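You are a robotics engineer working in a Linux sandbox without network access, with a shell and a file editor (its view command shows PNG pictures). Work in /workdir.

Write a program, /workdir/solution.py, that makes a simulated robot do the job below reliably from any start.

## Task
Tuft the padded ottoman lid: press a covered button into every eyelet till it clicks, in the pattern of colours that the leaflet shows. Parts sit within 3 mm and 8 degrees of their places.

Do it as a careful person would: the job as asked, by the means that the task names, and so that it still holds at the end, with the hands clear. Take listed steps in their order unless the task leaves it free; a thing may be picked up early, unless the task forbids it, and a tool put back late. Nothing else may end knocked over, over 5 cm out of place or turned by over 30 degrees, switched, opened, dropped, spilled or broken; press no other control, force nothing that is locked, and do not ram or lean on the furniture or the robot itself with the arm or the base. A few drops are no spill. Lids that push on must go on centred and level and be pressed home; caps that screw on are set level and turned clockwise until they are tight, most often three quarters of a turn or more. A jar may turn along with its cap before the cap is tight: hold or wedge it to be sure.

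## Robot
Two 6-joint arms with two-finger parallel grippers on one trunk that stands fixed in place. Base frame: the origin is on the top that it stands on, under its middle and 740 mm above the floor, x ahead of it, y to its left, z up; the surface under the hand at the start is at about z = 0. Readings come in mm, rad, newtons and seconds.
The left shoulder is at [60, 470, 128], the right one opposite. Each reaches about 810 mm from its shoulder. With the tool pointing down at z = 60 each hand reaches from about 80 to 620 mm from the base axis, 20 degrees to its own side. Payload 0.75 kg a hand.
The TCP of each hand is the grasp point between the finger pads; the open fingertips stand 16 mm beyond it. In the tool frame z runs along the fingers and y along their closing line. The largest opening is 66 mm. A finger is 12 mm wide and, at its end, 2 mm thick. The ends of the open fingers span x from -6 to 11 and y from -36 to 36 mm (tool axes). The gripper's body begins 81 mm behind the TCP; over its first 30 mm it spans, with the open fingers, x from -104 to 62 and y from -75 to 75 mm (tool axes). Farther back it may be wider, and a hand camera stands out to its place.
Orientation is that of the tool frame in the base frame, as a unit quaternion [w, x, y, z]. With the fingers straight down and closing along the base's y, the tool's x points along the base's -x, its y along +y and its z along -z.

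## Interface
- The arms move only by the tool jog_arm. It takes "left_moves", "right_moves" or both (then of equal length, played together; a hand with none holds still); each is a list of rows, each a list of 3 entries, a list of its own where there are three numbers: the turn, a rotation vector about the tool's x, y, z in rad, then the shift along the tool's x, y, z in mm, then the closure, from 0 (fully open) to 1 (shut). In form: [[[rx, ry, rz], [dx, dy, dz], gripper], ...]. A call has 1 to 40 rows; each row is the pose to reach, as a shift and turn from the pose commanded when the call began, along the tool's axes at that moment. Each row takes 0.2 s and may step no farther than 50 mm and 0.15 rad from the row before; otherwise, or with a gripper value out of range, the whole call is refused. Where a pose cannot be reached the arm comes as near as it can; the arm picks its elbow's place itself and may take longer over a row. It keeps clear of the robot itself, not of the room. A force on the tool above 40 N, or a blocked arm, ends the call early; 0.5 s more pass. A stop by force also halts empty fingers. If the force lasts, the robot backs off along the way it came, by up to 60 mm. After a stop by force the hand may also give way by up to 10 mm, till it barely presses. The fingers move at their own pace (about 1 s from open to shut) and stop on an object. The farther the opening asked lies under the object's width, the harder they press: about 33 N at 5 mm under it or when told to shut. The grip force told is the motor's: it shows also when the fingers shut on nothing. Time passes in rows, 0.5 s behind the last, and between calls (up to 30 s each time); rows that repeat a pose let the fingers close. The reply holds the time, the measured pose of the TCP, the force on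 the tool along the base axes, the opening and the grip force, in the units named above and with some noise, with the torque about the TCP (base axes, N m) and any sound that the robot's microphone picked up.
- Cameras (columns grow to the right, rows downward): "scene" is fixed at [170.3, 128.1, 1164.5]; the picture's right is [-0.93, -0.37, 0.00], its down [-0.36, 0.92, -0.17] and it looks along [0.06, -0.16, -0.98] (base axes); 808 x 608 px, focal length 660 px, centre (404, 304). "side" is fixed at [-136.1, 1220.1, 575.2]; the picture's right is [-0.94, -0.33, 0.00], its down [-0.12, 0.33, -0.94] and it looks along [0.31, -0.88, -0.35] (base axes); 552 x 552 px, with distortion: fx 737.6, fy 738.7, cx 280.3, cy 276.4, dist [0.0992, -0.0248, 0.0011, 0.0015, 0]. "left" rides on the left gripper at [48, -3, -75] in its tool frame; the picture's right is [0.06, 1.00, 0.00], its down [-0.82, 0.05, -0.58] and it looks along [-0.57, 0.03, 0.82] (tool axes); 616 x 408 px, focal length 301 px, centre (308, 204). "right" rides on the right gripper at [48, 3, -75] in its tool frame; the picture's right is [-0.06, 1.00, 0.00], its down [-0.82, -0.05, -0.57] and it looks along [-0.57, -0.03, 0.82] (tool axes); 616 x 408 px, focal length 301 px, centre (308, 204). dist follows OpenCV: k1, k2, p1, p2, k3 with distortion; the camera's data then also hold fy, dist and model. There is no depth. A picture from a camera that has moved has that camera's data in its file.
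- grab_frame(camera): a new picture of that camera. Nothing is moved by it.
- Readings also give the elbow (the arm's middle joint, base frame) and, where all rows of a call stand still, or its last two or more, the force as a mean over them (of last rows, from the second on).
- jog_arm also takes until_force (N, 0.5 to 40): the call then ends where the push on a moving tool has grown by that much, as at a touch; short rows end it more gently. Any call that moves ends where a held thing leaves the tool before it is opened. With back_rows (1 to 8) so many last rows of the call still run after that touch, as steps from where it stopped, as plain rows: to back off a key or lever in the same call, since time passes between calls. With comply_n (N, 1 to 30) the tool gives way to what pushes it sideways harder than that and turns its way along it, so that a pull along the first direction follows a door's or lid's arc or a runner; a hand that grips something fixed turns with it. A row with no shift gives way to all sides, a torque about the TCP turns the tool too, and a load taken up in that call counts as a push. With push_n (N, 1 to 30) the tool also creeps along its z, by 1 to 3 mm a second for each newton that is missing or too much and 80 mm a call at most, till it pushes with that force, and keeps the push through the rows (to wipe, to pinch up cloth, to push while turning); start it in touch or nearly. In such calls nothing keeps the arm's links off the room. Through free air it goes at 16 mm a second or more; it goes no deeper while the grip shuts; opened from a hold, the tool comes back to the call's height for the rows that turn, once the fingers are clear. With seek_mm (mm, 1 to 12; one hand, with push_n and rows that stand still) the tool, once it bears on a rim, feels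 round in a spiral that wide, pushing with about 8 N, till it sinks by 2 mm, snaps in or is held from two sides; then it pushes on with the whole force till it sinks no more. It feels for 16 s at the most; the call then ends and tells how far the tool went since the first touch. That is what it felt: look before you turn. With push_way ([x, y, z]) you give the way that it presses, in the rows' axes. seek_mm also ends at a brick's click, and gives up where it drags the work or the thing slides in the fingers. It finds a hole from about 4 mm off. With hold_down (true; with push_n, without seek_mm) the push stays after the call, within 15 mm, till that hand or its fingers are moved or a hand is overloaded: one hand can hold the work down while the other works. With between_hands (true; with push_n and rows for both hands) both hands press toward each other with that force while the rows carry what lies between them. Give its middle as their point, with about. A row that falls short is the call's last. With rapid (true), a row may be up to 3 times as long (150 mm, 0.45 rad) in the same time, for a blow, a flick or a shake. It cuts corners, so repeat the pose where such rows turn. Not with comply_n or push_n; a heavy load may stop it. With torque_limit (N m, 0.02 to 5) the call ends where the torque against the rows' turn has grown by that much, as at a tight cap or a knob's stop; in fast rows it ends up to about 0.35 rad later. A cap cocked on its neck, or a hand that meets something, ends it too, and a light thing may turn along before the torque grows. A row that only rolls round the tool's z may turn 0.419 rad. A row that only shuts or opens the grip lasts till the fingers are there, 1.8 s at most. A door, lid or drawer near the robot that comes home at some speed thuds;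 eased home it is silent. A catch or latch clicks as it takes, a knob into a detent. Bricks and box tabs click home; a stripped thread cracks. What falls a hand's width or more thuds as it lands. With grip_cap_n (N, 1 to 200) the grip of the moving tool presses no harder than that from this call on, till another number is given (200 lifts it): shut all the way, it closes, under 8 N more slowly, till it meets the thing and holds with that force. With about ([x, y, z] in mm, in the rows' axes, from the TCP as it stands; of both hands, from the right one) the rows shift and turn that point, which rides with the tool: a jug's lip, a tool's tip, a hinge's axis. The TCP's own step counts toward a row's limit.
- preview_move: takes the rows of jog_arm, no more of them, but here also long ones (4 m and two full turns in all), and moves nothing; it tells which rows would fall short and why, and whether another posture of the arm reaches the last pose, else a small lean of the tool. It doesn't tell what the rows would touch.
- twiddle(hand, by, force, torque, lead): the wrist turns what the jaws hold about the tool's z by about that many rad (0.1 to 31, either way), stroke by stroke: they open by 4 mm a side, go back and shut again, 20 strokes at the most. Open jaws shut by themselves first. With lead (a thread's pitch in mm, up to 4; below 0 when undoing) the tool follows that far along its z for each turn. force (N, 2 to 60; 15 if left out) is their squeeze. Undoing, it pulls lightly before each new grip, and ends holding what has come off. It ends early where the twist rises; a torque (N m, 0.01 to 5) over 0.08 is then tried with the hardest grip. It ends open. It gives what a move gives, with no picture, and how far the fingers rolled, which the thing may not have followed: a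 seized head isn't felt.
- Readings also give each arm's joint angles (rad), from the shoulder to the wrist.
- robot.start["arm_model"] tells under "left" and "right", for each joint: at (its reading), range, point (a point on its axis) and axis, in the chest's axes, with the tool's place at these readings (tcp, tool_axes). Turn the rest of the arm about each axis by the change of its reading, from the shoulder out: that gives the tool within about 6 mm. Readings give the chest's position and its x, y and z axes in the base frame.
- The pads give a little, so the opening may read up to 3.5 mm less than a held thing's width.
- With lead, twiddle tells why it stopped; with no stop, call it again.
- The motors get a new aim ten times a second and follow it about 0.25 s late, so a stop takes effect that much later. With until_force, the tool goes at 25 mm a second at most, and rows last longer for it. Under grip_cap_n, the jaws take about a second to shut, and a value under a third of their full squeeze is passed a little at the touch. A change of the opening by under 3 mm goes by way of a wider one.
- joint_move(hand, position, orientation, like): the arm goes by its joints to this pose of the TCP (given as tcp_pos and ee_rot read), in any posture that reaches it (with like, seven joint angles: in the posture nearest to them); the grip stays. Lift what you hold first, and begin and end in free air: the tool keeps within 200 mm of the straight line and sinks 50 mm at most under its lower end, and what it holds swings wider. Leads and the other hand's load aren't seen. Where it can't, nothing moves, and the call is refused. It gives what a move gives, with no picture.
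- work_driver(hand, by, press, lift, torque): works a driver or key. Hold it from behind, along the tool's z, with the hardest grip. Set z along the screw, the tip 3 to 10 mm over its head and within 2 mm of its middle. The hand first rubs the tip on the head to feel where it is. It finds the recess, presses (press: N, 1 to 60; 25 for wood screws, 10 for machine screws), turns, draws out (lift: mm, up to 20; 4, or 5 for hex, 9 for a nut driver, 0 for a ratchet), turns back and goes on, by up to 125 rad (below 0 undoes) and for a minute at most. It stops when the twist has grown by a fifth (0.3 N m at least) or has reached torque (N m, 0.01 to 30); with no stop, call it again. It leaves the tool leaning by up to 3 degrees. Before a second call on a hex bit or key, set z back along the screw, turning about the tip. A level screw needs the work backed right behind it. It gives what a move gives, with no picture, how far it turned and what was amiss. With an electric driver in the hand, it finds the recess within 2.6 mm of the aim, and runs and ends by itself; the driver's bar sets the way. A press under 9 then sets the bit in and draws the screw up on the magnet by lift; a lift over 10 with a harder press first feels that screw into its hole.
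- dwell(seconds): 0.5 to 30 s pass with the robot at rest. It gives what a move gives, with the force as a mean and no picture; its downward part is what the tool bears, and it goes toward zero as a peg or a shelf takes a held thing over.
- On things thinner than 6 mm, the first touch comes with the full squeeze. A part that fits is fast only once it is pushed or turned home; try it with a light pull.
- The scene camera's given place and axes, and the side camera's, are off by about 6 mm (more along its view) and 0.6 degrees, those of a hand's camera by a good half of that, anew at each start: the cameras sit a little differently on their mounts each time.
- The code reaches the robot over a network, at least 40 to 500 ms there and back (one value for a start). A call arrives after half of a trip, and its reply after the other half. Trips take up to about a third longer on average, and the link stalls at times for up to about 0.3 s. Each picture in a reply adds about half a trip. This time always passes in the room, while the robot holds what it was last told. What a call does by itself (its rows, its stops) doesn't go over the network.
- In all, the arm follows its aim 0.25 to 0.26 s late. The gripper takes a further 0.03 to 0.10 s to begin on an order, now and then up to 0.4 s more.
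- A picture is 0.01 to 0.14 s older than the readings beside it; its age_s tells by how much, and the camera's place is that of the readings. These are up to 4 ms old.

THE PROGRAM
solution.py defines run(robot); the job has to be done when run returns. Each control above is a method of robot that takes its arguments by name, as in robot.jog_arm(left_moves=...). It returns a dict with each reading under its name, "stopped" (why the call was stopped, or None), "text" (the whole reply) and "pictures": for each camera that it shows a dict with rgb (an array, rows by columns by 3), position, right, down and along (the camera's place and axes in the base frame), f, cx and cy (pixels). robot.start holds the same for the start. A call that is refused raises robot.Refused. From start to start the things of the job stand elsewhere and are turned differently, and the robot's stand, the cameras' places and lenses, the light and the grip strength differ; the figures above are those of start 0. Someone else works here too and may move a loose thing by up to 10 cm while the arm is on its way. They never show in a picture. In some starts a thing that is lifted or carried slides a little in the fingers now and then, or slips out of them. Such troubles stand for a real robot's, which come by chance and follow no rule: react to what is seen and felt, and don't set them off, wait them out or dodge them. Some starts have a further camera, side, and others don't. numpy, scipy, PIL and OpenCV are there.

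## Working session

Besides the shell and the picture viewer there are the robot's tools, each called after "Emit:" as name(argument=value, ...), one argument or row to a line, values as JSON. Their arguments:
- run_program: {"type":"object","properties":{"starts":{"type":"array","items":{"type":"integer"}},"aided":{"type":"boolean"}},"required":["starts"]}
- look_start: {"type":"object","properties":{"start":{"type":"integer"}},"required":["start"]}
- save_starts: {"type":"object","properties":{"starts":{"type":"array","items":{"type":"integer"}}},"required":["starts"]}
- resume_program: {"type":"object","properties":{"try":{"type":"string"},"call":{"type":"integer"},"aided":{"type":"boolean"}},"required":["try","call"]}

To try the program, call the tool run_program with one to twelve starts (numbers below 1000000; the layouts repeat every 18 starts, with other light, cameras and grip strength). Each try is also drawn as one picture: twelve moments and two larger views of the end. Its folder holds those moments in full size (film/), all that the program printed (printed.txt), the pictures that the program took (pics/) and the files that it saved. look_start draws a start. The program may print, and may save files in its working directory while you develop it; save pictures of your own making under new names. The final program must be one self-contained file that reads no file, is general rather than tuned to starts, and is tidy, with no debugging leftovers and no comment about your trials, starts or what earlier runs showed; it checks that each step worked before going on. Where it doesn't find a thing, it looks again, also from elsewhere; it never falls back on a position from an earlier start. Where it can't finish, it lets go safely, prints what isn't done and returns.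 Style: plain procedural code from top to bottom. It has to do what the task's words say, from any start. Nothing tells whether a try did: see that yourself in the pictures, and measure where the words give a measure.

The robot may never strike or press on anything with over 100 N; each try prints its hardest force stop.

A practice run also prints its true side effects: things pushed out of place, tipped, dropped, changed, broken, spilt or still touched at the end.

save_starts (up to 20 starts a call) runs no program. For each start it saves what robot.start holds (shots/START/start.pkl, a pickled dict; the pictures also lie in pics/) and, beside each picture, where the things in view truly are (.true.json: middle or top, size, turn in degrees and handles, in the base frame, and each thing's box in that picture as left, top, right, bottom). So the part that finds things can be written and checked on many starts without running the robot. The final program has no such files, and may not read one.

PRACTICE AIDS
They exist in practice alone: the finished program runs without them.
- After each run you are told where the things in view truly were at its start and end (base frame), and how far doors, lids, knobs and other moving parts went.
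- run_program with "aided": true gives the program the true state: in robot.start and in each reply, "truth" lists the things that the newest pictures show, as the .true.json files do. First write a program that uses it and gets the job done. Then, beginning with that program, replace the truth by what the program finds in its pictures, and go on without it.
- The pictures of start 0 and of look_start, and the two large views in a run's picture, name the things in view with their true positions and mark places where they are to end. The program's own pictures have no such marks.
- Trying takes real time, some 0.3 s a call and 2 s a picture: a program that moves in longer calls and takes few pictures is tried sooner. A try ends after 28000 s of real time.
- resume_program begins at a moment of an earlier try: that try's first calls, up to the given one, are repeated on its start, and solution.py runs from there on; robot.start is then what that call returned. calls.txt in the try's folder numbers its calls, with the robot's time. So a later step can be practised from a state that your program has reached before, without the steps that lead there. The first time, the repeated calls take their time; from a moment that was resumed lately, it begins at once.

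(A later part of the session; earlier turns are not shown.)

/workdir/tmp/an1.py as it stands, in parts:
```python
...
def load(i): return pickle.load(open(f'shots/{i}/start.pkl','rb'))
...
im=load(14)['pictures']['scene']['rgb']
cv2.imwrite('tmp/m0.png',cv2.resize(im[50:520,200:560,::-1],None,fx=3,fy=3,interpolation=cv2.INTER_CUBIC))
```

```bash
cd /workdir; mkdir -p dev; cat > dev/explib.py <<'E'
import numpy as np, pickle, time, cv2
from scipy.spatial.transform import Rotation as Rot
np.set_printoptions(precision=2, suppress=True, linewidth=160)
S = {}
LOG = []
def quatR(q): return Rot.from_quat([q[1], q[2], q[3], q[0]]).as_matrix()
def rv(v): return Rot.from_rotvec(v).as_matrix()
DOWN = np.diag([-1.0, 1.0, -1.0])
def down(yaw=0, tilt=0):
    # yaw about base z; tilt>0: fingers point forward (camera side low)
    return rv([0, 0, np.radians(yaw)]) @ rv([0, -np.radians(tilt), 0]) @ DOWN
def init(robot):
    S['robot'] = robot; S['last'] = robot.start
    S['cmd'] = {h: [np.array(robot.start[h + '_tcp_pos'], float), quatR(robot.start[h + '_ee_rot']), max(0, 1-robot.start[h+'_finger_gap']/66)] for h in ('left', 'right')}
    LOG.append(('start', robot.start))
def call(name, tag='', **kw):
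    t = time.time()
    r = getattr(S['robot'], name)(**kw)
    dt = time.time() - t
    if 'left_tcp_pos' in r: S['last'] = r
    d = {k: v for k, v in r.items()}
    d['cmd'] = {h: [np.copy(x) for x in S['cmd'][h]] for h in S['cmd']}
    d['dt'] = dt
    LOG.append((name + ':' + tag, d))
    return r
def pose(h):
    r = S['last']; return np.array(r[h + '_tcp_pos'], float), quatR(r[h + '_ee_rot'])
def go(h, p=None, R=None, g=None, step=30, hold=0, tag='', verbose=True, **kw):
    p0, R0, g0 = S['cmd'][h]
    p = p0 if p is None else np.array(p, float); R = R0 if R is None else R; g = g0 if g is None else g
    d = R0.T @ (p - p0); w = Rot.from_matrix(R0.T @ R).as_rotvec()
    n = int(max(1, np.ceil(np.linalg.norm(d) / step), np.ceil(np.linalg.norm(w) / 0.12)))
    n = min(n, 40 - hold)
    rows = [[list(map(float, w * k / n)), list(map(float, d * k / n)), float(g)] for k in range(1, n + 1)]
    rows += [rows[-1]] * hold
    S['cmd'][h] = [p, R, g]
    r = call('jog_arm', tag, **{h + '_moves': rows}, **kw)
    pm, Rm = pose(h)
    if verbose:
        print(f"{tag} {h} t={r['time_s']} cmd={p} err={pm - p} rerr={np.degrees(Rot.from_matrix(Rm @ R.T).as_rotvec())} F={r[h + '_wrist_force']} gap={r[h + '_finger_gap']} gf={r[h + '_gripper_force']} stop={r['stopped']} dt={LOG[-1][1]['dt']:.1f} pics={list(r.get('pictures', {}))}")
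        extra = [l for l in r['text'].split('\n') if not l.startswith(('left_', 'right_', 'time_s', 'chest'))]
        if extra: print('   ', extra)
    return r
def snap(cam, tag=''):
    r = call('grab_frame', tag, camera=cam)
    print('snap', cam, tag, len(LOG) - 1, f"dt={LOG[-1][1]['dt']:.1f}")
    return r
def near(r, p, name='covered button'):
    T = [t for t in r.get('truth', []) if t['name'] == name]
    if not T: return None
    return min(T, key=lambda t: np.linalg.norm(np.array(t['centre']) - p))
def save():
    out = []
    for n, d in LOG:
        d = dict(d); pics = {}
        for k, p in (d.get('pictures') or {}).items():
            p = dict(p); p['png'] = cv2.imencode('.png', np.asarray(p.pop('rgb'))[..., ::-1])[1].tobytes(); pics[k] = p
        d['pictures'] = pics; out.append((n, d))
    pickle.dump(out, open('log.pkl', 'wb'))
E
cat > dev/e1.py <<'E'
def run(robot):
    init(robot)
    try:
        print(type(robot.start), robot.start.keys())
        print(robot.start['truth'])
        r = go('left', [330, 80, 170], down(0), tag='a')
        print(r['text']); print(r.keys())
        r = snap('left'); print(r['text']); print(r.keys())
        r = call('dwell', seconds=1); print(r['text'])
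        go('left', [330, 80, 110], down(0), tag='b')
        go('left', [345, 80, 80], down(0), tag='c')
        go('left', [330, 80, 170], down(-50), tag='d')
        go('left', [330, 80, 170], down(-50, 30), tag='e')
        go('left', [173, 191, 150], down(-90), tag='f')
        go('left', [173, 191, 80], down(-90), tag='g')
        go('left', [173, 191, 100], down(-90, 40), tag='h')
        go('left', [173, 200, 55], down(-90, 40), tag='i')
        r = snap('scene')
        print(r.get('truth'))
    finally:
        save()
E
cat dev/explib.py dev/e1.py > solution.py
```

```text
(no output)
```

Emit:
run_program(
  starts=[0],
  aided=true,
)

```text
start 0: the program ran to its end; ended at 20 s after 12 calls; force stops 0; side effects: none; picture: runs/002_start0/film.png
truly, at the start (base frame, mm): padded ottoman lid middle [345.0, 0.0, 25.0], turned -90.0 degrees; covered button middle [458.0, 324.0, 20.0], turned 129.0 degrees; covered button middle [110.0, -63.0, 15.0], turned 82.0 degrees; covered button middle [173.0, 191.0, 15.0], turned -50.0 degrees; covered button middle [265.0, 231.0, 13.0], turned -12.0 degrees; covered button middle [495.0, -251.0, 16.0], turned -127.0 degrees; covered button middle [537.0, 257.0, 15.0], turned -40.0 degrees; covered button middle [247.0, 390.0, 15.0], turned -150.0 degrees; covered button middle [130.0, -248.0, 15.0], turned 120.0 degrees; covered button middle [185.0, -436.0, 15.0], turned 69.0 degrees; covered button middle [441.0, 435.0, 15.0], turned -166.0 degrees; covered button middle [499.0, -406.0, 15.0], turned -172.0 degrees; covered button middle [183.0, -245.0, 15.0], turned -64.0 degrees; covered button middle [180.0, 330.0, 15.0], turned -116.0 degrees; button block middle [345.0,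 -305.0, 11.0], turned -90.0 degrees; button block middle [345.0, 305.0, 11.0], turned -90.0 degrees
truly, at the end (base frame, mm): padded ottoman lid middle [345.0, 0.0, 25.0], turned -90.0 degrees; covered button middle [458.0, 324.0, 20.0], turned 129.0 degrees; covered button middle [110.0, -63.0, 15.0], turned 82.0 degrees; covered button middle [173.0, 191.0, 15.0], turned -50.0 degrees; covered button middle [265.0, 231.0, 13.0], turned -12.0 degrees; covered button middle [495.0, -251.0, 16.0], turned -127.0 degrees; covered button middle [537.0, 257.0, 15.0], turned -40.0 degrees; covered button middle [247.0, 390.0, 15.0], turned -150.0 degrees; covered button middle [130.0, -248.0, 15.0], turned 120.0 degrees; covered button middle [185.0, -436.0, 15.0], turned 69.0 degrees; covered button middle [441.0, 435.0, 15.0], turned -166.0 degrees; covered button middle [499.0, -406.0, 15.0], turned -172.0 degrees; covered button middle [183.0, -245.0, 15.0], turned -64.0 degrees; covered button middle [180.0, 330.0, 15.0], turned -116.0 degrees; button block middle [345.0, 305.0, 11.0], turned -90.0 degrees; button block middle [345.0, -305.0, 11.0], turned -90.0 degrees
3]"]
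i left t=18.8 cmd=[173. 200.  55.] err=[ 0.8 -2.6  6.5] rerr=[-0.71 -0.79 -0.75] F=[0.7, -0.2, 2.5] gap=66.2 gf=0.1 stop=None dt=2.0 pics=[]
    ["left joints allow a turn about the tool's z of: [1.222, -4.712]"]
snap scene  12 dt=2.4
[{'name': 'padded ottoman lid', 'centre': [345.0, 0.0, 25.0], 'size': [424.0, 234.0, 50.0], 'yaw': -90.0, 'tilt': 0, 'foot_top_z': [0.0, 50.0]}, {'name': 'covered button', 'centre': [458.0, 324.0, 20.0], 'size': [26.0, 26.0, 30.0], 'yaw': 129.0, 'tilt': 10, 'foot_top_z': [2.0, 38.0]}, {'name': 'covered button', 'centre': [110.0, -63.0, 15.0], 'size': [26.0, 26.0, 30.0], 'yaw': 82.0, 'tilt': 0, 'foot_top_z': [0.0, 30.0]}, {'name': 'covered button', 'centre': [173.0, 191.0, 15.0], 'size': [26.0, 26.0, 30.0], 'yaw': -50.0, 'tilt': 0, 'foot_top_z': [0.0, 30.0]}, {'name': 'covered button', 'centre': [265.0, 231.0, 13.0], 'size': [26.0, 26.0, 30.0], 'yaw': -12.0, 'tilt': 97, 'foot_top_z': [-7.0, 33.0]}, {'name': 'covered button', 'centre': [495.0, -251.0, 16.0], 'size': [26.0, 26.0, 30.0], 'yaw': -127.0, 'tilt': 150, 'foot_top_z': [-6.0, 38.0]}, {'name': 'covered button', 'centre': [537.0, 257.0, 15.0], 'size': [26.0, 26.0, 30.0], 'yaw': -40.0, 'tilt': 0, 'foot_top_z': [0.0, 30.0]}, {'name': 'covered button', 'centre': [247.0, 390.0, 15.0], 'size': [26.0, 26.0, 30.0], 'yaw': -150.0, 'tilt': 0, 'foot_top_z': [0.0, 30.0]}, {'name': 'covered button', 'centre': [130.0, -248.0, 15.0], 'size': [26.0, 26.0, 30.0], 'yaw': 120.0, 'tilt': 0, 'foot_top_z': [0.0, 30.0]}, {'name': 'covered button', 'centre': [185.0, -436.0, 15.0], 'size': [26.0, 26.0, 30.0], 'yaw': 69.0, 'tilt': 0, 'foot_top_z': [0.0, 30.0]}, {'name': 'covered button', 'centre': [441.0, 435.0, 15.0], 'size': [26.0, 26.0, 30.0], 'yaw': -166.0, 'tilt': 0, 'foot_top_z': [0.0, 30.0]}, {'name': 'covered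 button', 'centre': [499.0, -406.0, 15.0], 'size': [26.0, 26.0, 30.0], 'yaw': -172.0, 'tilt': 0, 'foot_top_z': [0.0, 30.0]}, {'name': 'covered button', 'centre': [183.0, -245.0, 15.0], 'size': [26.0, 26.0, 30.0], 'yaw': -64.0, 'tilt': 0, 'foot_top_z': [0.0, 30.0]}, {'name': 'covered button', 'centre': [180.0, 330.0, 15.0], 'size': [26.0, 26.0, 30.0], 'yaw': -116.0, 'tilt': 0, 'foot_top_z': [0.0, 30.0]}, {'name': 'button block', 'centre': [345.0, 305.0, 11.0], 'size': [100.0, 215.0, 22.0], 'yaw': -90.0, 'tilt': 0, 'foot_top_z': [0.0, 22.0]}, {'name': 'button block', 'centre': [345.0, -305.0, 11.0], 'size': [100.0, 215.0, 22.0], 'yaw': -90.0, 'tilt': 0, 'foot_top_z': [0.0, 22.0]}]
```

```bash
cd /workdir; ls -R runs/002_start0 | head -50; cat runs/002_start0/calls.txt | cut -c1-200; cut -c1-330 runs/002_start0/printed.txt
```

```text
runs/002_start0:
calls.txt
film
film.png
log.pkl
pics
printed.txt
solution.py

runs/002_start0/film:
00_0s.png
01_0s.png
02_5s.png
03_5s.png
04_11s.png
05_11s.png
06_18s.png
07_18s.png
08_19s.png
09_19s.png
10_20s.png
11_20s.png

runs/002_start0/pics:
000_left.json
000_left.png
000_right.json
000_right.png
000_scene.json
000_scene.png
000_side.json
000_side.png
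002_left.json
002_left.png
015_scene.json
015_scene.png
1 1.2 s jog_arm
2 1.7 s grab_frame
3 3.8 s dwell
4 5.1 s jog_arm
5 6.4 s jog_arm
6 9.0 s jog_arm
7 11.0 s jog_arm
8 13.6 s jog_arm
9 15.2 s jog_arm
10 17.5 s jog_arm
11 18.8 s jog_arm
12 19.3 s grab_frame
<class 'dict'> dict_keys(['stopped', 'text', 'time_s', 'left_tcp_pos', 'left_ee_rot', 'left_wrist_force', 'left_moment', 'left_finger_gap', 'left_gripper_force', 'left_joint angles', 'left_elbow', 'right_tcp_pos', 'right_ee_rot', 'right_wrist_force', 'right_moment', 'right_finger_gap', 'right_gripper_force', 'right_joint angles'
[{'name': 'padded ottoman lid', 'centre': [345.0, 0.0, 25.0], 'size': [424.0, 234.0, 50.0], 'yaw': -90.0, 'tilt': 0, 'foot_top_z': [0.0, 50.0]}, {'name': 'covered button', 'centre': [458.0, 324.0, 20.0], 'size': [26.0, 26.0, 30.0], 'yaw': 129.0, 'tilt': 10, 'foot_top_z': [2.0, 38.0]}, {'name': 'covered button', 'centre': [110.0,
a left t=1.2 cmd=[330.  80. 170.] err=[-1.8  1.4  6.6] rerr=[-0.46 -0.46 -0.46] F=[-0.1, -0.2, 1.9] gap=66.2 gf=0.0 stop=None dt=1.1 pics=[]
    ["left joints allow a turn about the tool's z of: [4.014, -2.094]"]
time_s: 1.2
left_tcp_pos: [328.2, 81.4, 176.6]
left_ee_rot: [0.004, 0.004, 1.0, -0.004]
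left_wrist_force: [-0.1, -0.2, 1.9]
left_moment: [0.04, 0.1, -0.01]
left_finger_gap: 66.2
left_gripper_force: 0.0
left_joint angles: [0.967, 0.394, 0.0, 1.197, 0.0, 1.541, 0.96]
left_elbow: [157.8, 327.4, 381.0]
right_tcp_pos: [303.9, -179.7, 257.0]
right_ee_rot: [-0.003, -0.002, 1.0, -0.006]
right_wrist_force: [0.8, 0.9, 0.9]
right_moment: [-0.06, 0.09, -0.01]
right_finger_gap: 66.0
right_gripper_force: 0.1
right_joint angles: [0.873, 0.082, 0.0, 1.374, -0.002, 1.7, 0.867]
right_elbow: [115.1, -404.9, 421.3]
left joints allow a turn about the tool's z of: [4.014, -2.094]
chest position: [0.0, 0.1, 128.0]
chest axes: [[1.0, 0.0, 0.0], [0.0, 1.0, 0.0], [0.0, 0.0, 1.0]]
dict_keys(['stopped', 'text', 'time_s', 'left_tcp_pos', 'left_ee_rot', 'left_wrist_force', 'left_moment', 'left_finger_gap', 'left_gripper_force', 'left_joint angles', 'left_elbow', 'right_tcp_pos', 'right_ee_rot', 'right_wrist_force', 'right_moment', 'right_finger_gap', 'right_gripper_force', 'right_joint angles', 'right_elbow'
snap left  2 dt=1.5
taken
dict_keys(['stopped', 'text', 'taken', 'truth', 'pictures'])
time_s: 3.8
left_tcp_pos: [328.3, 81.6, 175.3]
left_ee_rot: [0.003, 0.003, 1.0, -0.004]
left_wrist_force: [-0.3, -0.9, 3.2]
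left_mean force: [0.5, -0.24, 2.55]
left_moment: [0.04, 0.11, -0.03]
left_finger_gap: 66.2
left_gripper_force: 0.0
left_joint angles: [0.967, 0.394, 0.0, 1.201, 0.0, 1.538, 0.96]
left_elbow: [157.8, 327.4, 381.0]
right_tcp_pos: [303.9, -179.7, 256.9]
right_ee_rot: [-0.003, -0.002, 1.0, -0.006]
right_wrist_force: [0.8, 1.1, 1.7]
right_mean force: [0.71, 0.57, 0.92]
right_moment: [-0.07, 0.08, 0.04]
right_finger_gap: 66.0
right_gripper_force: 0.1
right_joint angles: [0.873, 0.082, 0.0, 1.374, -0.002, 1.7, 0.867]
right_elbow: [115.1, -404.9, 421.3]
chest position: [0.0, 0.1, 128.0]
chest axes: [[1.0, 0.0, 0.0], [0.0, 1.0, 0.0], [0.0, 0.0, 1.0]]
b left t=5.1 cmd=[330.  80. 110.] err=[ 0.3 -1.9  6.8] rerr=[-0.46 -0.34 -0.34] F=[-0.3, 0.1, 3.3] gap=66.2 gf=0.0 stop=None dt=1.3 pics=[]
    ["left joints allow a turn about the tool's z of: [4.014, -2.094]"]
c left t=6.4 cmd=[345.  80.  80.] err=[ 0.  -1.8  6.4] rerr=[-0.34 -0.46  0.  ] F=[-0.6, -0.6, 2.8] gap=66.2 gf=0.1 stop=None dt=2.1 pics=[]
    ["left joints allow a turn about the tool's z of: [4.014, -2.094]"]
d left t=9.0 cmd=[330.  80. 170.] err=[  1.3   1.4 -11.5] rerr=[1.2  0.96 0.46] F=[0.8, -1.2, -3.5] gap=66.2 gf=0.0 stop=None dt=2.2 pics=[]
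    ["left joints allow a turn about the tool's z of: [3.142, -2.967]"]
e left t=11.0 cmd=[330.  80. 170.] err=[ 2.1  0.  -4.6] rerr=[ 0.68  0.38 -0.23] F=[4.0, -5.8, 0.3] gap=66.2 gf=0.1 stop=None dt=1.7 pics=[]
    ["left joints allow a turn about the tool's z of: [3.142, -2.793]"]
f left t=13.6 cmd=[173. 191. 150.] err=[ 1.9 -2.5 -0.1] rerr=[-0.24 -0.24  0.32] F=[2.6, -5.7, -0.1] gap=66.2 gf=0.1 stop=None dt=3.2 pics=[]
    ["left joints allow a turn about the tool's z of: [2.618, -3.316]"]
g left t=15.2 cmd=[173. 191.  80.] err=[ 1.2 -1.9  4.7] rerr=[-0.73 -0.41  0.16] F=[-0.6, 0.5, 2.4] gap=66.2 gf=0.1 stop=None dt=1.2 pics=[]
    ["left joints allow a turn about the tool's z of: [2.618, -3.316]"]
h left t=17.5 cmd=[173. 191. 100.] err=[ 0.4 -1.1  1.8] rerr=[-0.1  -0.42 -0.45] F=[1.6, -3.8, 0.5] gap=66.2 gf=0.0 stop=None dt=1.9 pics=[]
    ["left joints allow a turn about the tool's z of: [1.745, -4.363]"]
i left t=18.8 cmd=[173. 200.  55.] err=[ 0.8 -2.6  6.5] rerr=[-0.71 -0.79 -0.75] F=[0.7, -0.2, 2.5] gap=66.2 gf=0.1 stop=None dt=2.0 pics=[]
    ["left joints allow a turn about the tool's z of: [1.222, -4.712]"]
snap scene  12 dt=2.4
[{'name': 'padded ottoman lid', 'centre': [345.0, 0.0, 25.0], 'size': [424.0, 234.0, 50.0], 'yaw': -90.0, 'tilt': 0, 'foot_top_z': [0.0, 50.0]}, {'name': 'covered button', 'centre': [458.0, 324.0, 20.0], 'size': [26.0, 26.0, 30.0], 'yaw': 129.0, 'tilt': 10, 'foot_top_z': [2.0, 38.0]}, {'name': 'covered button', 'centre': [110.0,
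```

```bash
cd /workdir; python3 - <<'E'
s=open('dev/explib.py').read()
s=s.replace("""if not l.startswith(('left_', 'right_', 'time_s', 'chest'))]""","""if not l.startswith(('left_', 'right_', 'time_s', 'chest', 'left joints', 'right joints'))]""")
s=s.replace(""" pics={list(r.get('pictures', {}))}""","")
s=s.replace("""    print('snap', cam, tag, len(LOG) - 1, f"dt={LOG[-1][1]['dt']:.1f}")""","""    LOG[-1][1]['state'] = {k: v for k, v in S['last'].items() if k not in ('pictures', 'truth')}""")
open('dev/explib.py','w').write(s)
E
cat > dev/e1.py <<'E'
def run(robot):
    init(robot)
    try:
        def at(h, p, R, tag, g=None):
            go(h, p, R, g=g, tag=tag, hold=2); snap(h, tag)
        go('right', [300, -400, 250], down(0))
        at('left', [345, 80, 170], down(0), 'a')
        at('left', [345, 80, 120], down(0), 'b')
        at('left', [345, 80, 170], down(0), 'a2')
        at('left', [345, 80, 170], down(-50), 'c')
        at('left', [345, 80, 170], down(-100), 'd')
        at('left', [345, 0, 170], down(-100), 'e')
        at('left', [285, 0, 170], down(-50), 'f')
        at('left', [345, 160, 170], down(-50), 'g')
        at('left', [345, 160, 170], down(-90, 25), 'h')
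        at('left', [345, 80, 170], down(-60, -25), 'i')
        at('left', [345, 80, 170], down(30, 0), 'j')
        at('left', [345, 80, 80], down(-50, 0), 'k')
        at('left', [345, 80, 80], down(-50, 0), 'k2', g=0.6)
        at('left', [345, 80, 80], down(-50, 0), 'k3', g=1)
        go('left', [345, 80, 150], down(-90, 0), g=0)
        at('left', [173, 191, 150], down(-90), 'l')
        at('left', [173, 191, 70], down(-90), 'm')
        at('left', [173, 220, 70], down(-90, 40), 'n')
        at('left', [173, 205, 40], down(-90, 45), 'o')
        go('left', [173, 220, 120], down(-90, 0))
        at('left', [265, 231, 90], down(-90, 0), 'p')
        at('left', [265, 231, 90], down(0, 0), 'q')
        at('left', [458, 324, 90], down(0, 0), 'r')
        at('left', [458, 324, 60], down(0, 20), 's')
    finally:
        save()
E
cat dev/explib.py dev/e1.py > solution.py
```

```text
(no output)
```

Emit:
run_program(
  starts=[0],
  aided=true,
)

```text
start 0: the program ran to its end; ended at 79 s after 47 calls; force stops 0; side effects: none; picture: runs/003_start0/film.png
truly, at the start (base frame, mm): padded ottoman lid middle [345.0, 0.0, 25.0], turned -90.0 degrees; covered button middle [458.0, 324.0, 20.0], turned 129.0 degrees; covered button middle [110.0, -63.0, 15.0], turned 82.0 degrees; covered button middle [173.0, 191.0, 15.0], turned -50.0 degrees; covered button middle [265.0, 231.0, 13.0], turned -12.0 degrees; covered button middle [495.0, -251.0, 16.0], turned -127.0 degrees; covered button middle [537.0, 257.0, 15.0], turned -40.0 degrees; covered button middle [247.0, 390.0, 15.0], turned -150.0 degrees; covered button middle [130.0, -248.0, 15.0], turned 120.0 degrees; covered button middle [185.0, -436.0, 15.0], turned 69.0 degrees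; covered button middle [441.0, 435.0, 15.0], turned -166.0 degrees; covered button middle [499.0, -406.0, 15.0], turned -172.0 degrees; covered button middle [183.0, -245.0, 15.0], turned -64.0 degrees; covered button middle [180.0, 330.0, 15.0], turned -116.0 degrees; button block middle [345.0, -305.0, 11.0], turned -90.0 degrees; button block middle [345.0, 305.0, 11.0], turned -90.0 degrees
truly, at the end (base frame, mm): padded ottoman lid middle [345.0, 0.0, 25.0], turned -90.0 degrees; covered button middle [458.0, 324.0, 20.0], turned 129.0 degrees; covered button middle [110.0, -63.0, 15.0], turned 82.0 degrees; covered button middle [173.0, 191.0, 15.0], turned -50.0 degrees; covered button middle [265.0, 231.0, 13.0], turned -12.0 degrees; covered button middle [495.0, -251.0, 16.0], turned -127.0 degrees; covered button middle [537.0, 257.0, 15.0], turned -40.0 degrees; covered button middle [247.0, 390.0, 15.0], turned -150.0 degrees; covered button middle [130.0, -248.0, 15.0], turned 120.0 degrees; covered button middle [185.0, -436.0, 15.0], turned 69.0 degrees; covered button middle [441.0, 435.0, 15.0], turned -166.0 degrees; covered button middle [499.0, -406.0, 15.0], turned -172.0 degrees; covered button middle [183.0, -245.0, 15.0], turned -64.0 degrees; covered button middle [180.0, 330.0, 15.0], turned -116.0 degrees; button block middle [345.0, 305.0, 11.0], turned -90.0 degrees; button block middle [345.0, -305.0, 11.0], turned -90.0 degrees
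r=[ 1.22  0.44 -0.21] F=[6.1, -13.7, 3.4] gap=66.2 gf=0.1 stop=None dt=3.7
g left t=25.9 cmd=[345. 160. 170.] err=[ 2.9  0.  -4.9] rerr=[ 0.55  0.63 -0.05] F=[6.0, -7.0, 0.9] gap=66.2 gf=0.0 stop=None dt=3.3
h left t=29.3 cmd=[345. 160. 170.] err=[ 0.4 -0.7 -4.1] rerr=[0.33 0.69 0.1 ] F=[5.1, -4.8, 0.5] gap=66.2 gf=0.1 stop=None dt=3.3
i left t=32.8 cmd=[345.  80. 170.] err=[-0.1  5.6  1.2] rerr=[-3.19 -0.83 -1.72] F=[-7.2, 10.4, -3.0] gap=66.2 gf=0.1 stop=None dt=3.6
    ['left hand out of reach, approached as far as the arm can: row 9 (row 9: joint 5 at its end (1 is at the shoulder); short by 5.0 mm and 0.052 rad)']
j left t=37.5 cmd=[345.  80. 170.] err=[ 0.3  3.  -6.9] rerr=[-2.08 -0.2  -1.76] F=[6.3, -8.7, 1.7] gap=66.2 gf=0.0 stop=None dt=4.7
k left t=42.0 cmd=[345.  80.  80.] err=[ 2.2 -0.2  5.3] rerr=[-3.35 -1.22 -1.34] F=[-0.1, -0.9, 2.4] gap=66.2 gf=0.1 stop=None dt=4.7
k2 left t=44.6 cmd=[345.  80.  80.] err=[2.  0.1 4.8] rerr=[-3.3  -1.12 -1.74] F=[-0.6, 0.4, 1.1] gap=26.0 gf=0.1 stop=None dt=2.1
k3 left t=47.2 cmd=[345.  80.  80.] err=[1.6 0.8 3.9] rerr=[-3.1  -0.96 -1.69] F=[-2.0, 2.6, -0.2] gap=0.0 gf=26.3 stop=None dt=2.2
 left t=50.2 cmd=[345.  80. 150.] err=[ -1.4   4.9 -11.2] rerr=[-1.54  0.24 -1.3 ] F=[1.7, -2.0, -3.4] gap=65.5 gf=0.1 stop=None dt=2.5
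l left t=52.9 cmd=[173. 191. 150.] err=[ 5.1  6.4 -9.9] rerr=[-2.35 -0.89 -1.62] F=[3.5, -5.3, 0.8] gap=65.5 gf=0.1 stop=None dt=2.5
m left t=55.6 cmd=[173. 191.  70.] err=[ 6.4  1.9 -2.6] rerr=[-3.32 -1.22 -1.54] F=[0.5, -0.3, 2.5] gap=65.5 gf=0.0 stop=None dt=2.3
n left t=58.8 cmd=[173. 220.  70.] err=[ 7.1  2.8 -8.1] rerr=[-3.08 -1.12 -1.41] F=[3.5, -3.3, -1.5] gap=65.5 gf=0.1 stop=None dt=2.6
o left t=61.3 cmd=[173. 205.  40.] err=[ 7.2 -0.2 -4.8] rerr=[-3.34 -1.33 -1.73] F=[-0.6, -0.4, 2.4] gap=65.5 gf=0.0 stop=None dt=1.7
 left t=64.3 cmd=[173. 220. 120.] err=[ 4.5  9.2 -8.9] rerr=[-3.48 -1.22 -1.62] F=[-1.3, 5.3, -0.6] gap=65.5 gf=0.0 stop=None dt=2.0
p left t=66.5 cmd=[265. 231.  90.] err=[ 4.1  6.2 -9.1] rerr=[-2.84 -0.89 -1.7 ] F=[-3.4, 3.1, 0.6] gap=65.5 gf=0.2 stop=None dt=2.4
q left t=71.4 cmd=[265. 231.  90.] err=[ 3.9  4.2 -8. ] rerr=[-2.98 -0.92 -1.49] F=[-0.8, 3.5, 0.0] gap=65.5 gf=0.0 stop=None dt=4.0
r left t=75.0 cmd=[458. 324.  90.] err=[  4.   -1.9 -10.1] rerr=[-3.33 -0.8  -1.38] F=[-6.0, 1.8, -0.7] gap=65.5 gf=0.0 stop=None dt=3.3
s left t=77.7 cmd=[458. 324.  60.] err=[  7.2  -4.8 -15.8] rerr=[-3.11  0.19 -1.48] F=[7.6, -2.9, -1.4] gap=65.5 gf=0.1 stop=None dt=1.6
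```

```bash
cd /workdir; cat > dev/view.py <<'E'
import pickle, cv2, numpy as np, sys
def loadlog(run):
    L=pickle.load(open(f'runs/{run}/log.pkl','rb'))
    for n,d in L:
        for k,p in d.get('pictures',{}).items():
            p['rgb']=cv2.imdecode(np.frombuffer(p['png'],np.uint8),1)[...,::-1].copy()
    return L
def sheet(ims,cols,name='tmp/m0.png',scale=1,labels=None):
    out=[]
    h=max(i.shape[0] for i in ims); w=max(i.shape[1] for i in ims)
    for k,im in enumerate(ims):
        c=np.zeros((h,w,3),np.uint8); c[:im.shape[0],:im.shape[1]]=im[...,::-1] if im.ndim==3 else im[...,None]
        if scale!=1: c=cv2.resize(c,None,fx=scale,fy=scale,interpolation=cv2.INTER_CUBIC if scale>1 else cv2.INTER_AREA)
        if labels: cv2.putText(c,str(labels[k]),(4,16),0,0.55,(0,255,255),1,cv2.LINE_AA)
        out.append(c)
    while len(out)%cols: out.append(np.zeros_like(out[0]))
    cv2.imwrite(name,np.vstack([np.hstack(out[i:i+cols]) for i in range(0,len(out),cols)]))
def snaps(L): return [(n.split(':')[1],list(d['pictures'].values())[0],d) for n,d in L if n.startswith('grab')]
if __name__=='__main__':
    L=loadlog(sys.argv[1]); s=snaps(L)
    if len(sys.argv)>2: s=[x for x in s if x[0] in sys.argv[2].split(',')]
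    sheet([x[1]['rgb'] for x in s],3 if len(s)>4 else 2,labels=[x[0] for x in s])
E
python3 dev/view.py 003_start0 b,c,k,k2,k3,l,m,n,o,p,q,s; head -12 runs/003_start0/printed.txt
```

```text
 right t=2.4 cmd=[ 300. -400.  250.] err=[ 2.2  2.3 -0.5] rerr=[0.34 0.34 0.  ] F=[4.6, 1.6, 1.9] gap=66.0 gf=0.1 stop=None dt=2.7
a left t=4.2 cmd=[345.  80. 170.] err=[ 0.6 -1.6  6.6] rerr=[-0.46 -0.46  0.11] F=[0.4, -1.2, 2.6] gap=66.2 gf=0.2 stop=None dt=2.1
b left t=6.6 cmd=[345.  80. 120.] err=[ 1.2 -2.6  5.9] rerr=[-0.34 -0.34  0.  ] F=[0.4, -0.1, 2.8] gap=66.2 gf=0.0 stop=None dt=2.3
a2 left t=9.1 cmd=[345.  80. 170.] err=[-0.1 -0.4 -9.3] rerr=[0.92 0.57 0.11] F=[-0.3, 0.6, -3.2] gap=66.2 gf=0.0 stop=None dt=2.5
c left t=12.8 cmd=[345.  80. 170.] err=[-0.1 -0.4 -6.8] rerr=[0.8  0.64 0.31] F=[1.7, -3.6, -0.6] gap=66.2 gf=0.1 stop=None dt=3.9
d left t=16.4 cmd=[345.  80. 170.] err=[ 0.  -0.7 -5.8] rerr=[0.7  0.59 0.34] F=[1.2, -2.7, -1.9] gap=66.2 gf=0.0 stop=None dt=3.7
e left t=19.1 cmd=[345.   0. 170.] err=[ 0.3 -0.9  3.3] rerr=[-0.26 -0.22  0.02] F=[-4.7, 7.9, -2.8] gap=66.2 gf=0.1 stop=None dt=2.6
f left t=22.7 cmd=[285.   0. 170.] err=[  2.2  -1.1 -11.2] rerr=[ 1.22  0.44 -0.21] F=[6.1, -13.7, 3.4] gap=66.2 gf=0.1 stop=None dt=3.7
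g left t=25.9 cmd=[345. 160. 170.] err=[ 2.9  0.  -4.9] rerr=[ 0.55  0.63 -0.05] F=[6.0, -7.0, 0.9] gap=66.2 gf=0.0 stop=None dt=3.3
h left t=29.3 cmd=[345. 160. 170.] err=[ 0.4 -0.7 -4.1] rerr=[0.33 0.69 0.1 ] F=[5.1, -4.8, 0.5] gap=66.2 gf=0.1 stop=None dt=3.3
i left t=32.8 cmd=[345.  80. 170.] err=[-0.1  5.6  1.2] rerr=[-3.19 -0.83 -1.72] F=[-7.2, 10.4, -3.0] gap=66.2 gf=0.1 stop=None dt=3.6
    ['left hand out of reach, approached as far as the arm can: row 9 (row 9: joint 5 at its end (1 is at the shoulder); short by 5.0 mm and 0.052 rad)']
```

View /workdir/tmp/m0.png

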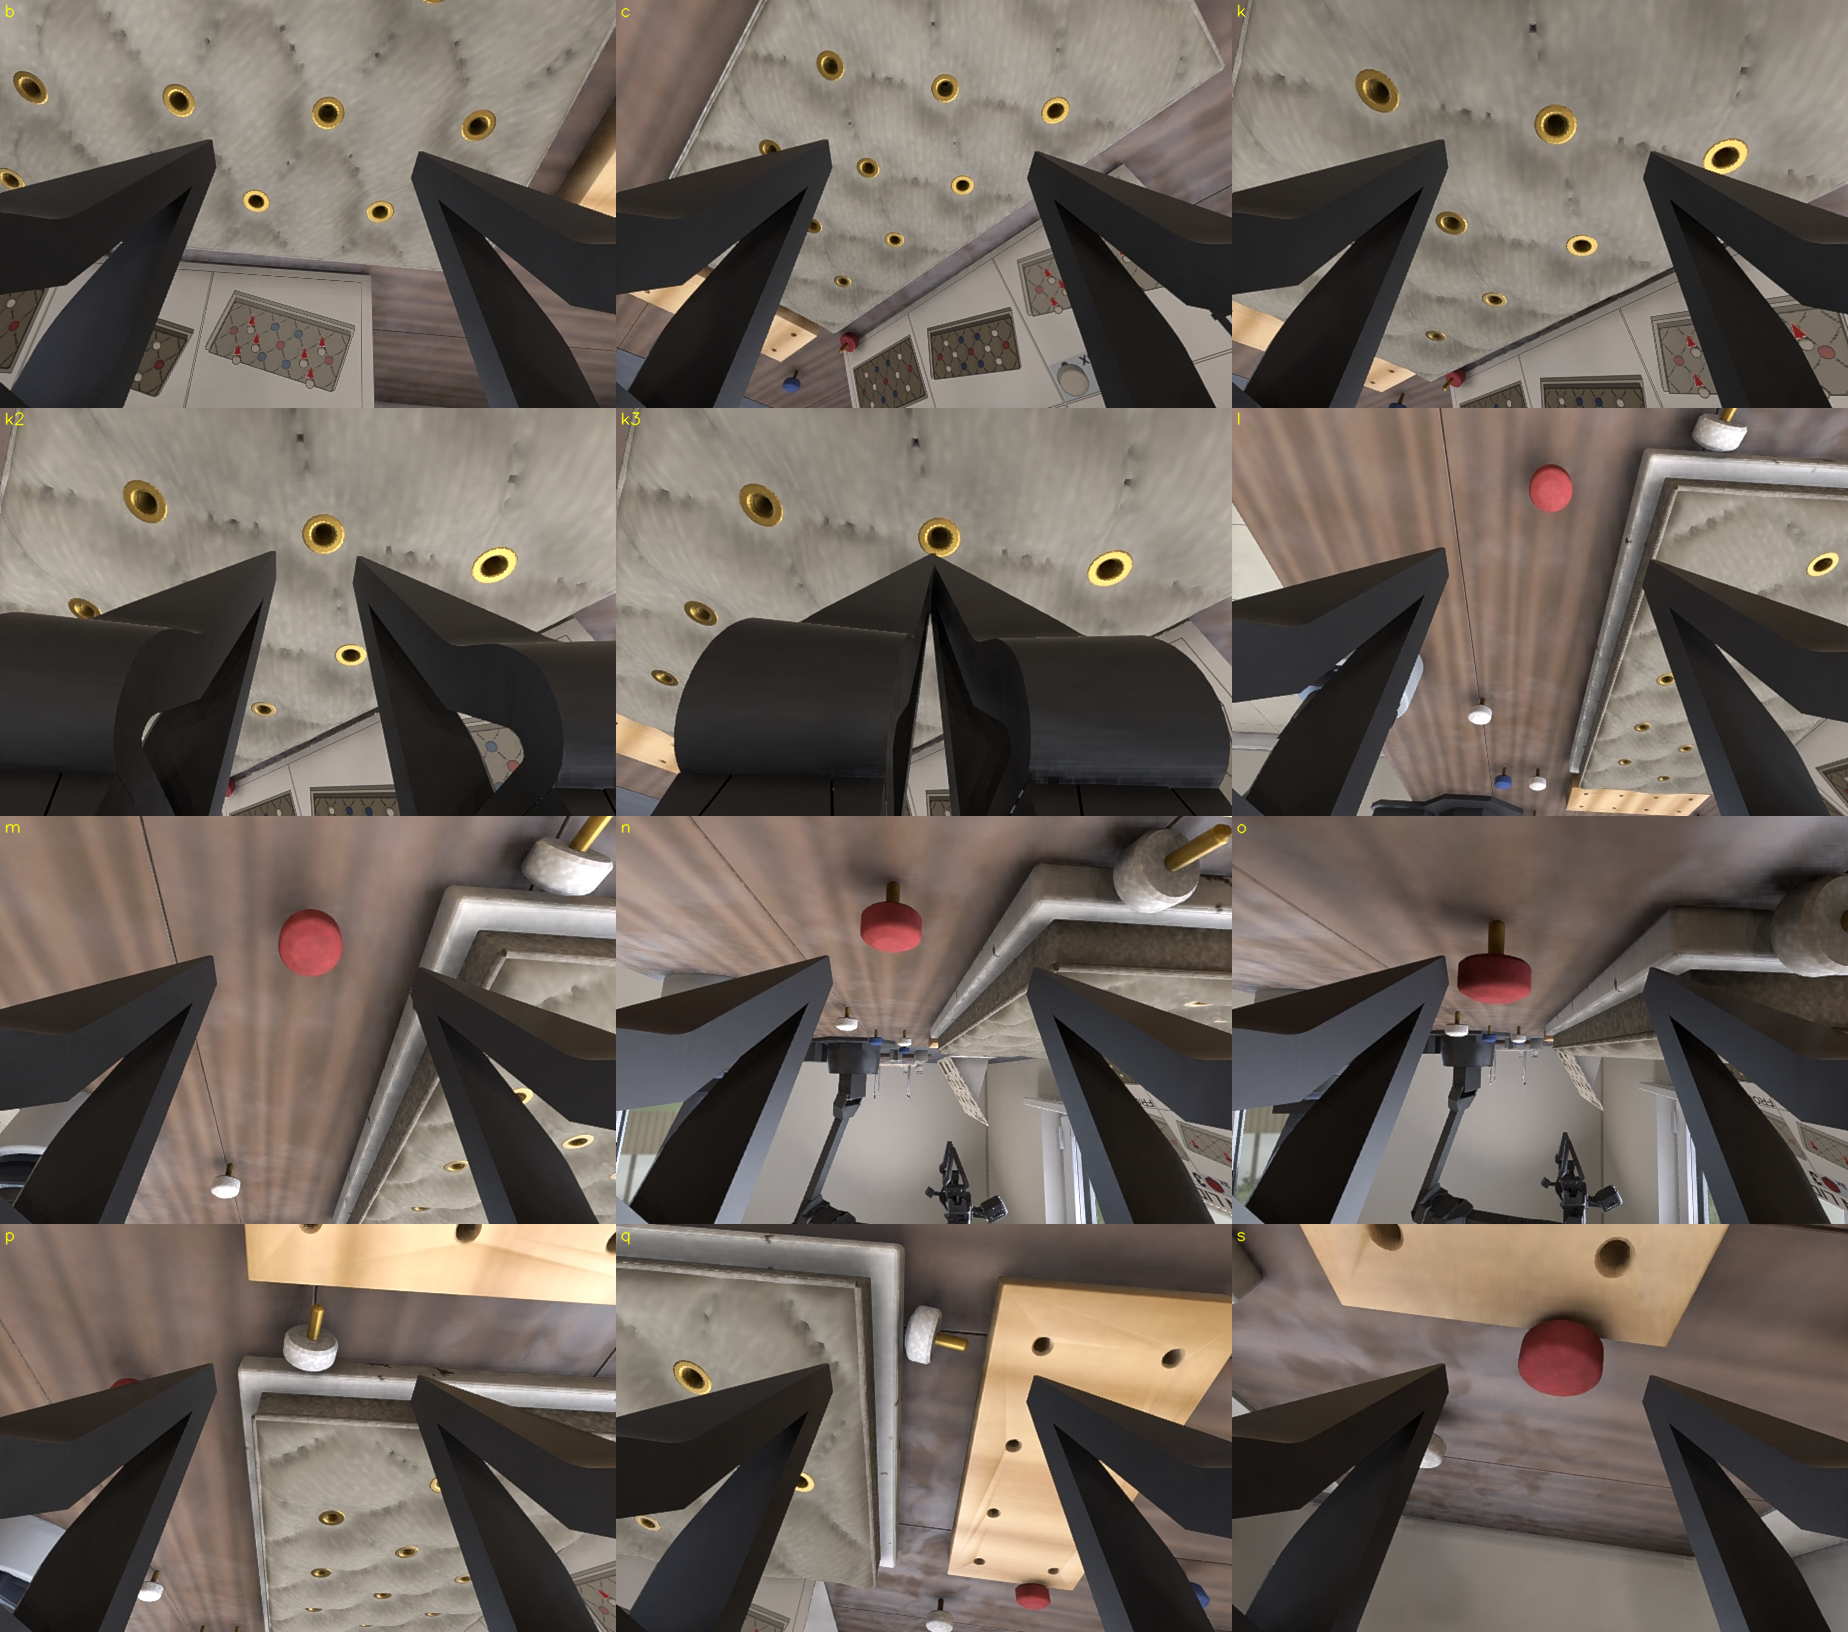

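```bash
cd /workdir; cat > tmp/an2.py <<'E'
import sys; sys.path.insert(0,'dev')
from view import *
L=loadlog('003_start0'); s={x[0]:x for x in snaps(L)}
def crop(t,u,v,r=60): 
    im=s[t][1]['rgb']; im=np.pad(im,((r,r),(r,r),(0,0))); return im[v:v+2*r,u:u+2*r]
sheet([crop('o',262,150),crop('q',315,112),crop('p',310,115),crop('k',324,124,60),crop('m',570,45),crop('n',555,50),crop('k',494,156),crop('s',328,133)],4,scale=4)
E
python3 tmp/an2.py
```

```text
(no output)
```

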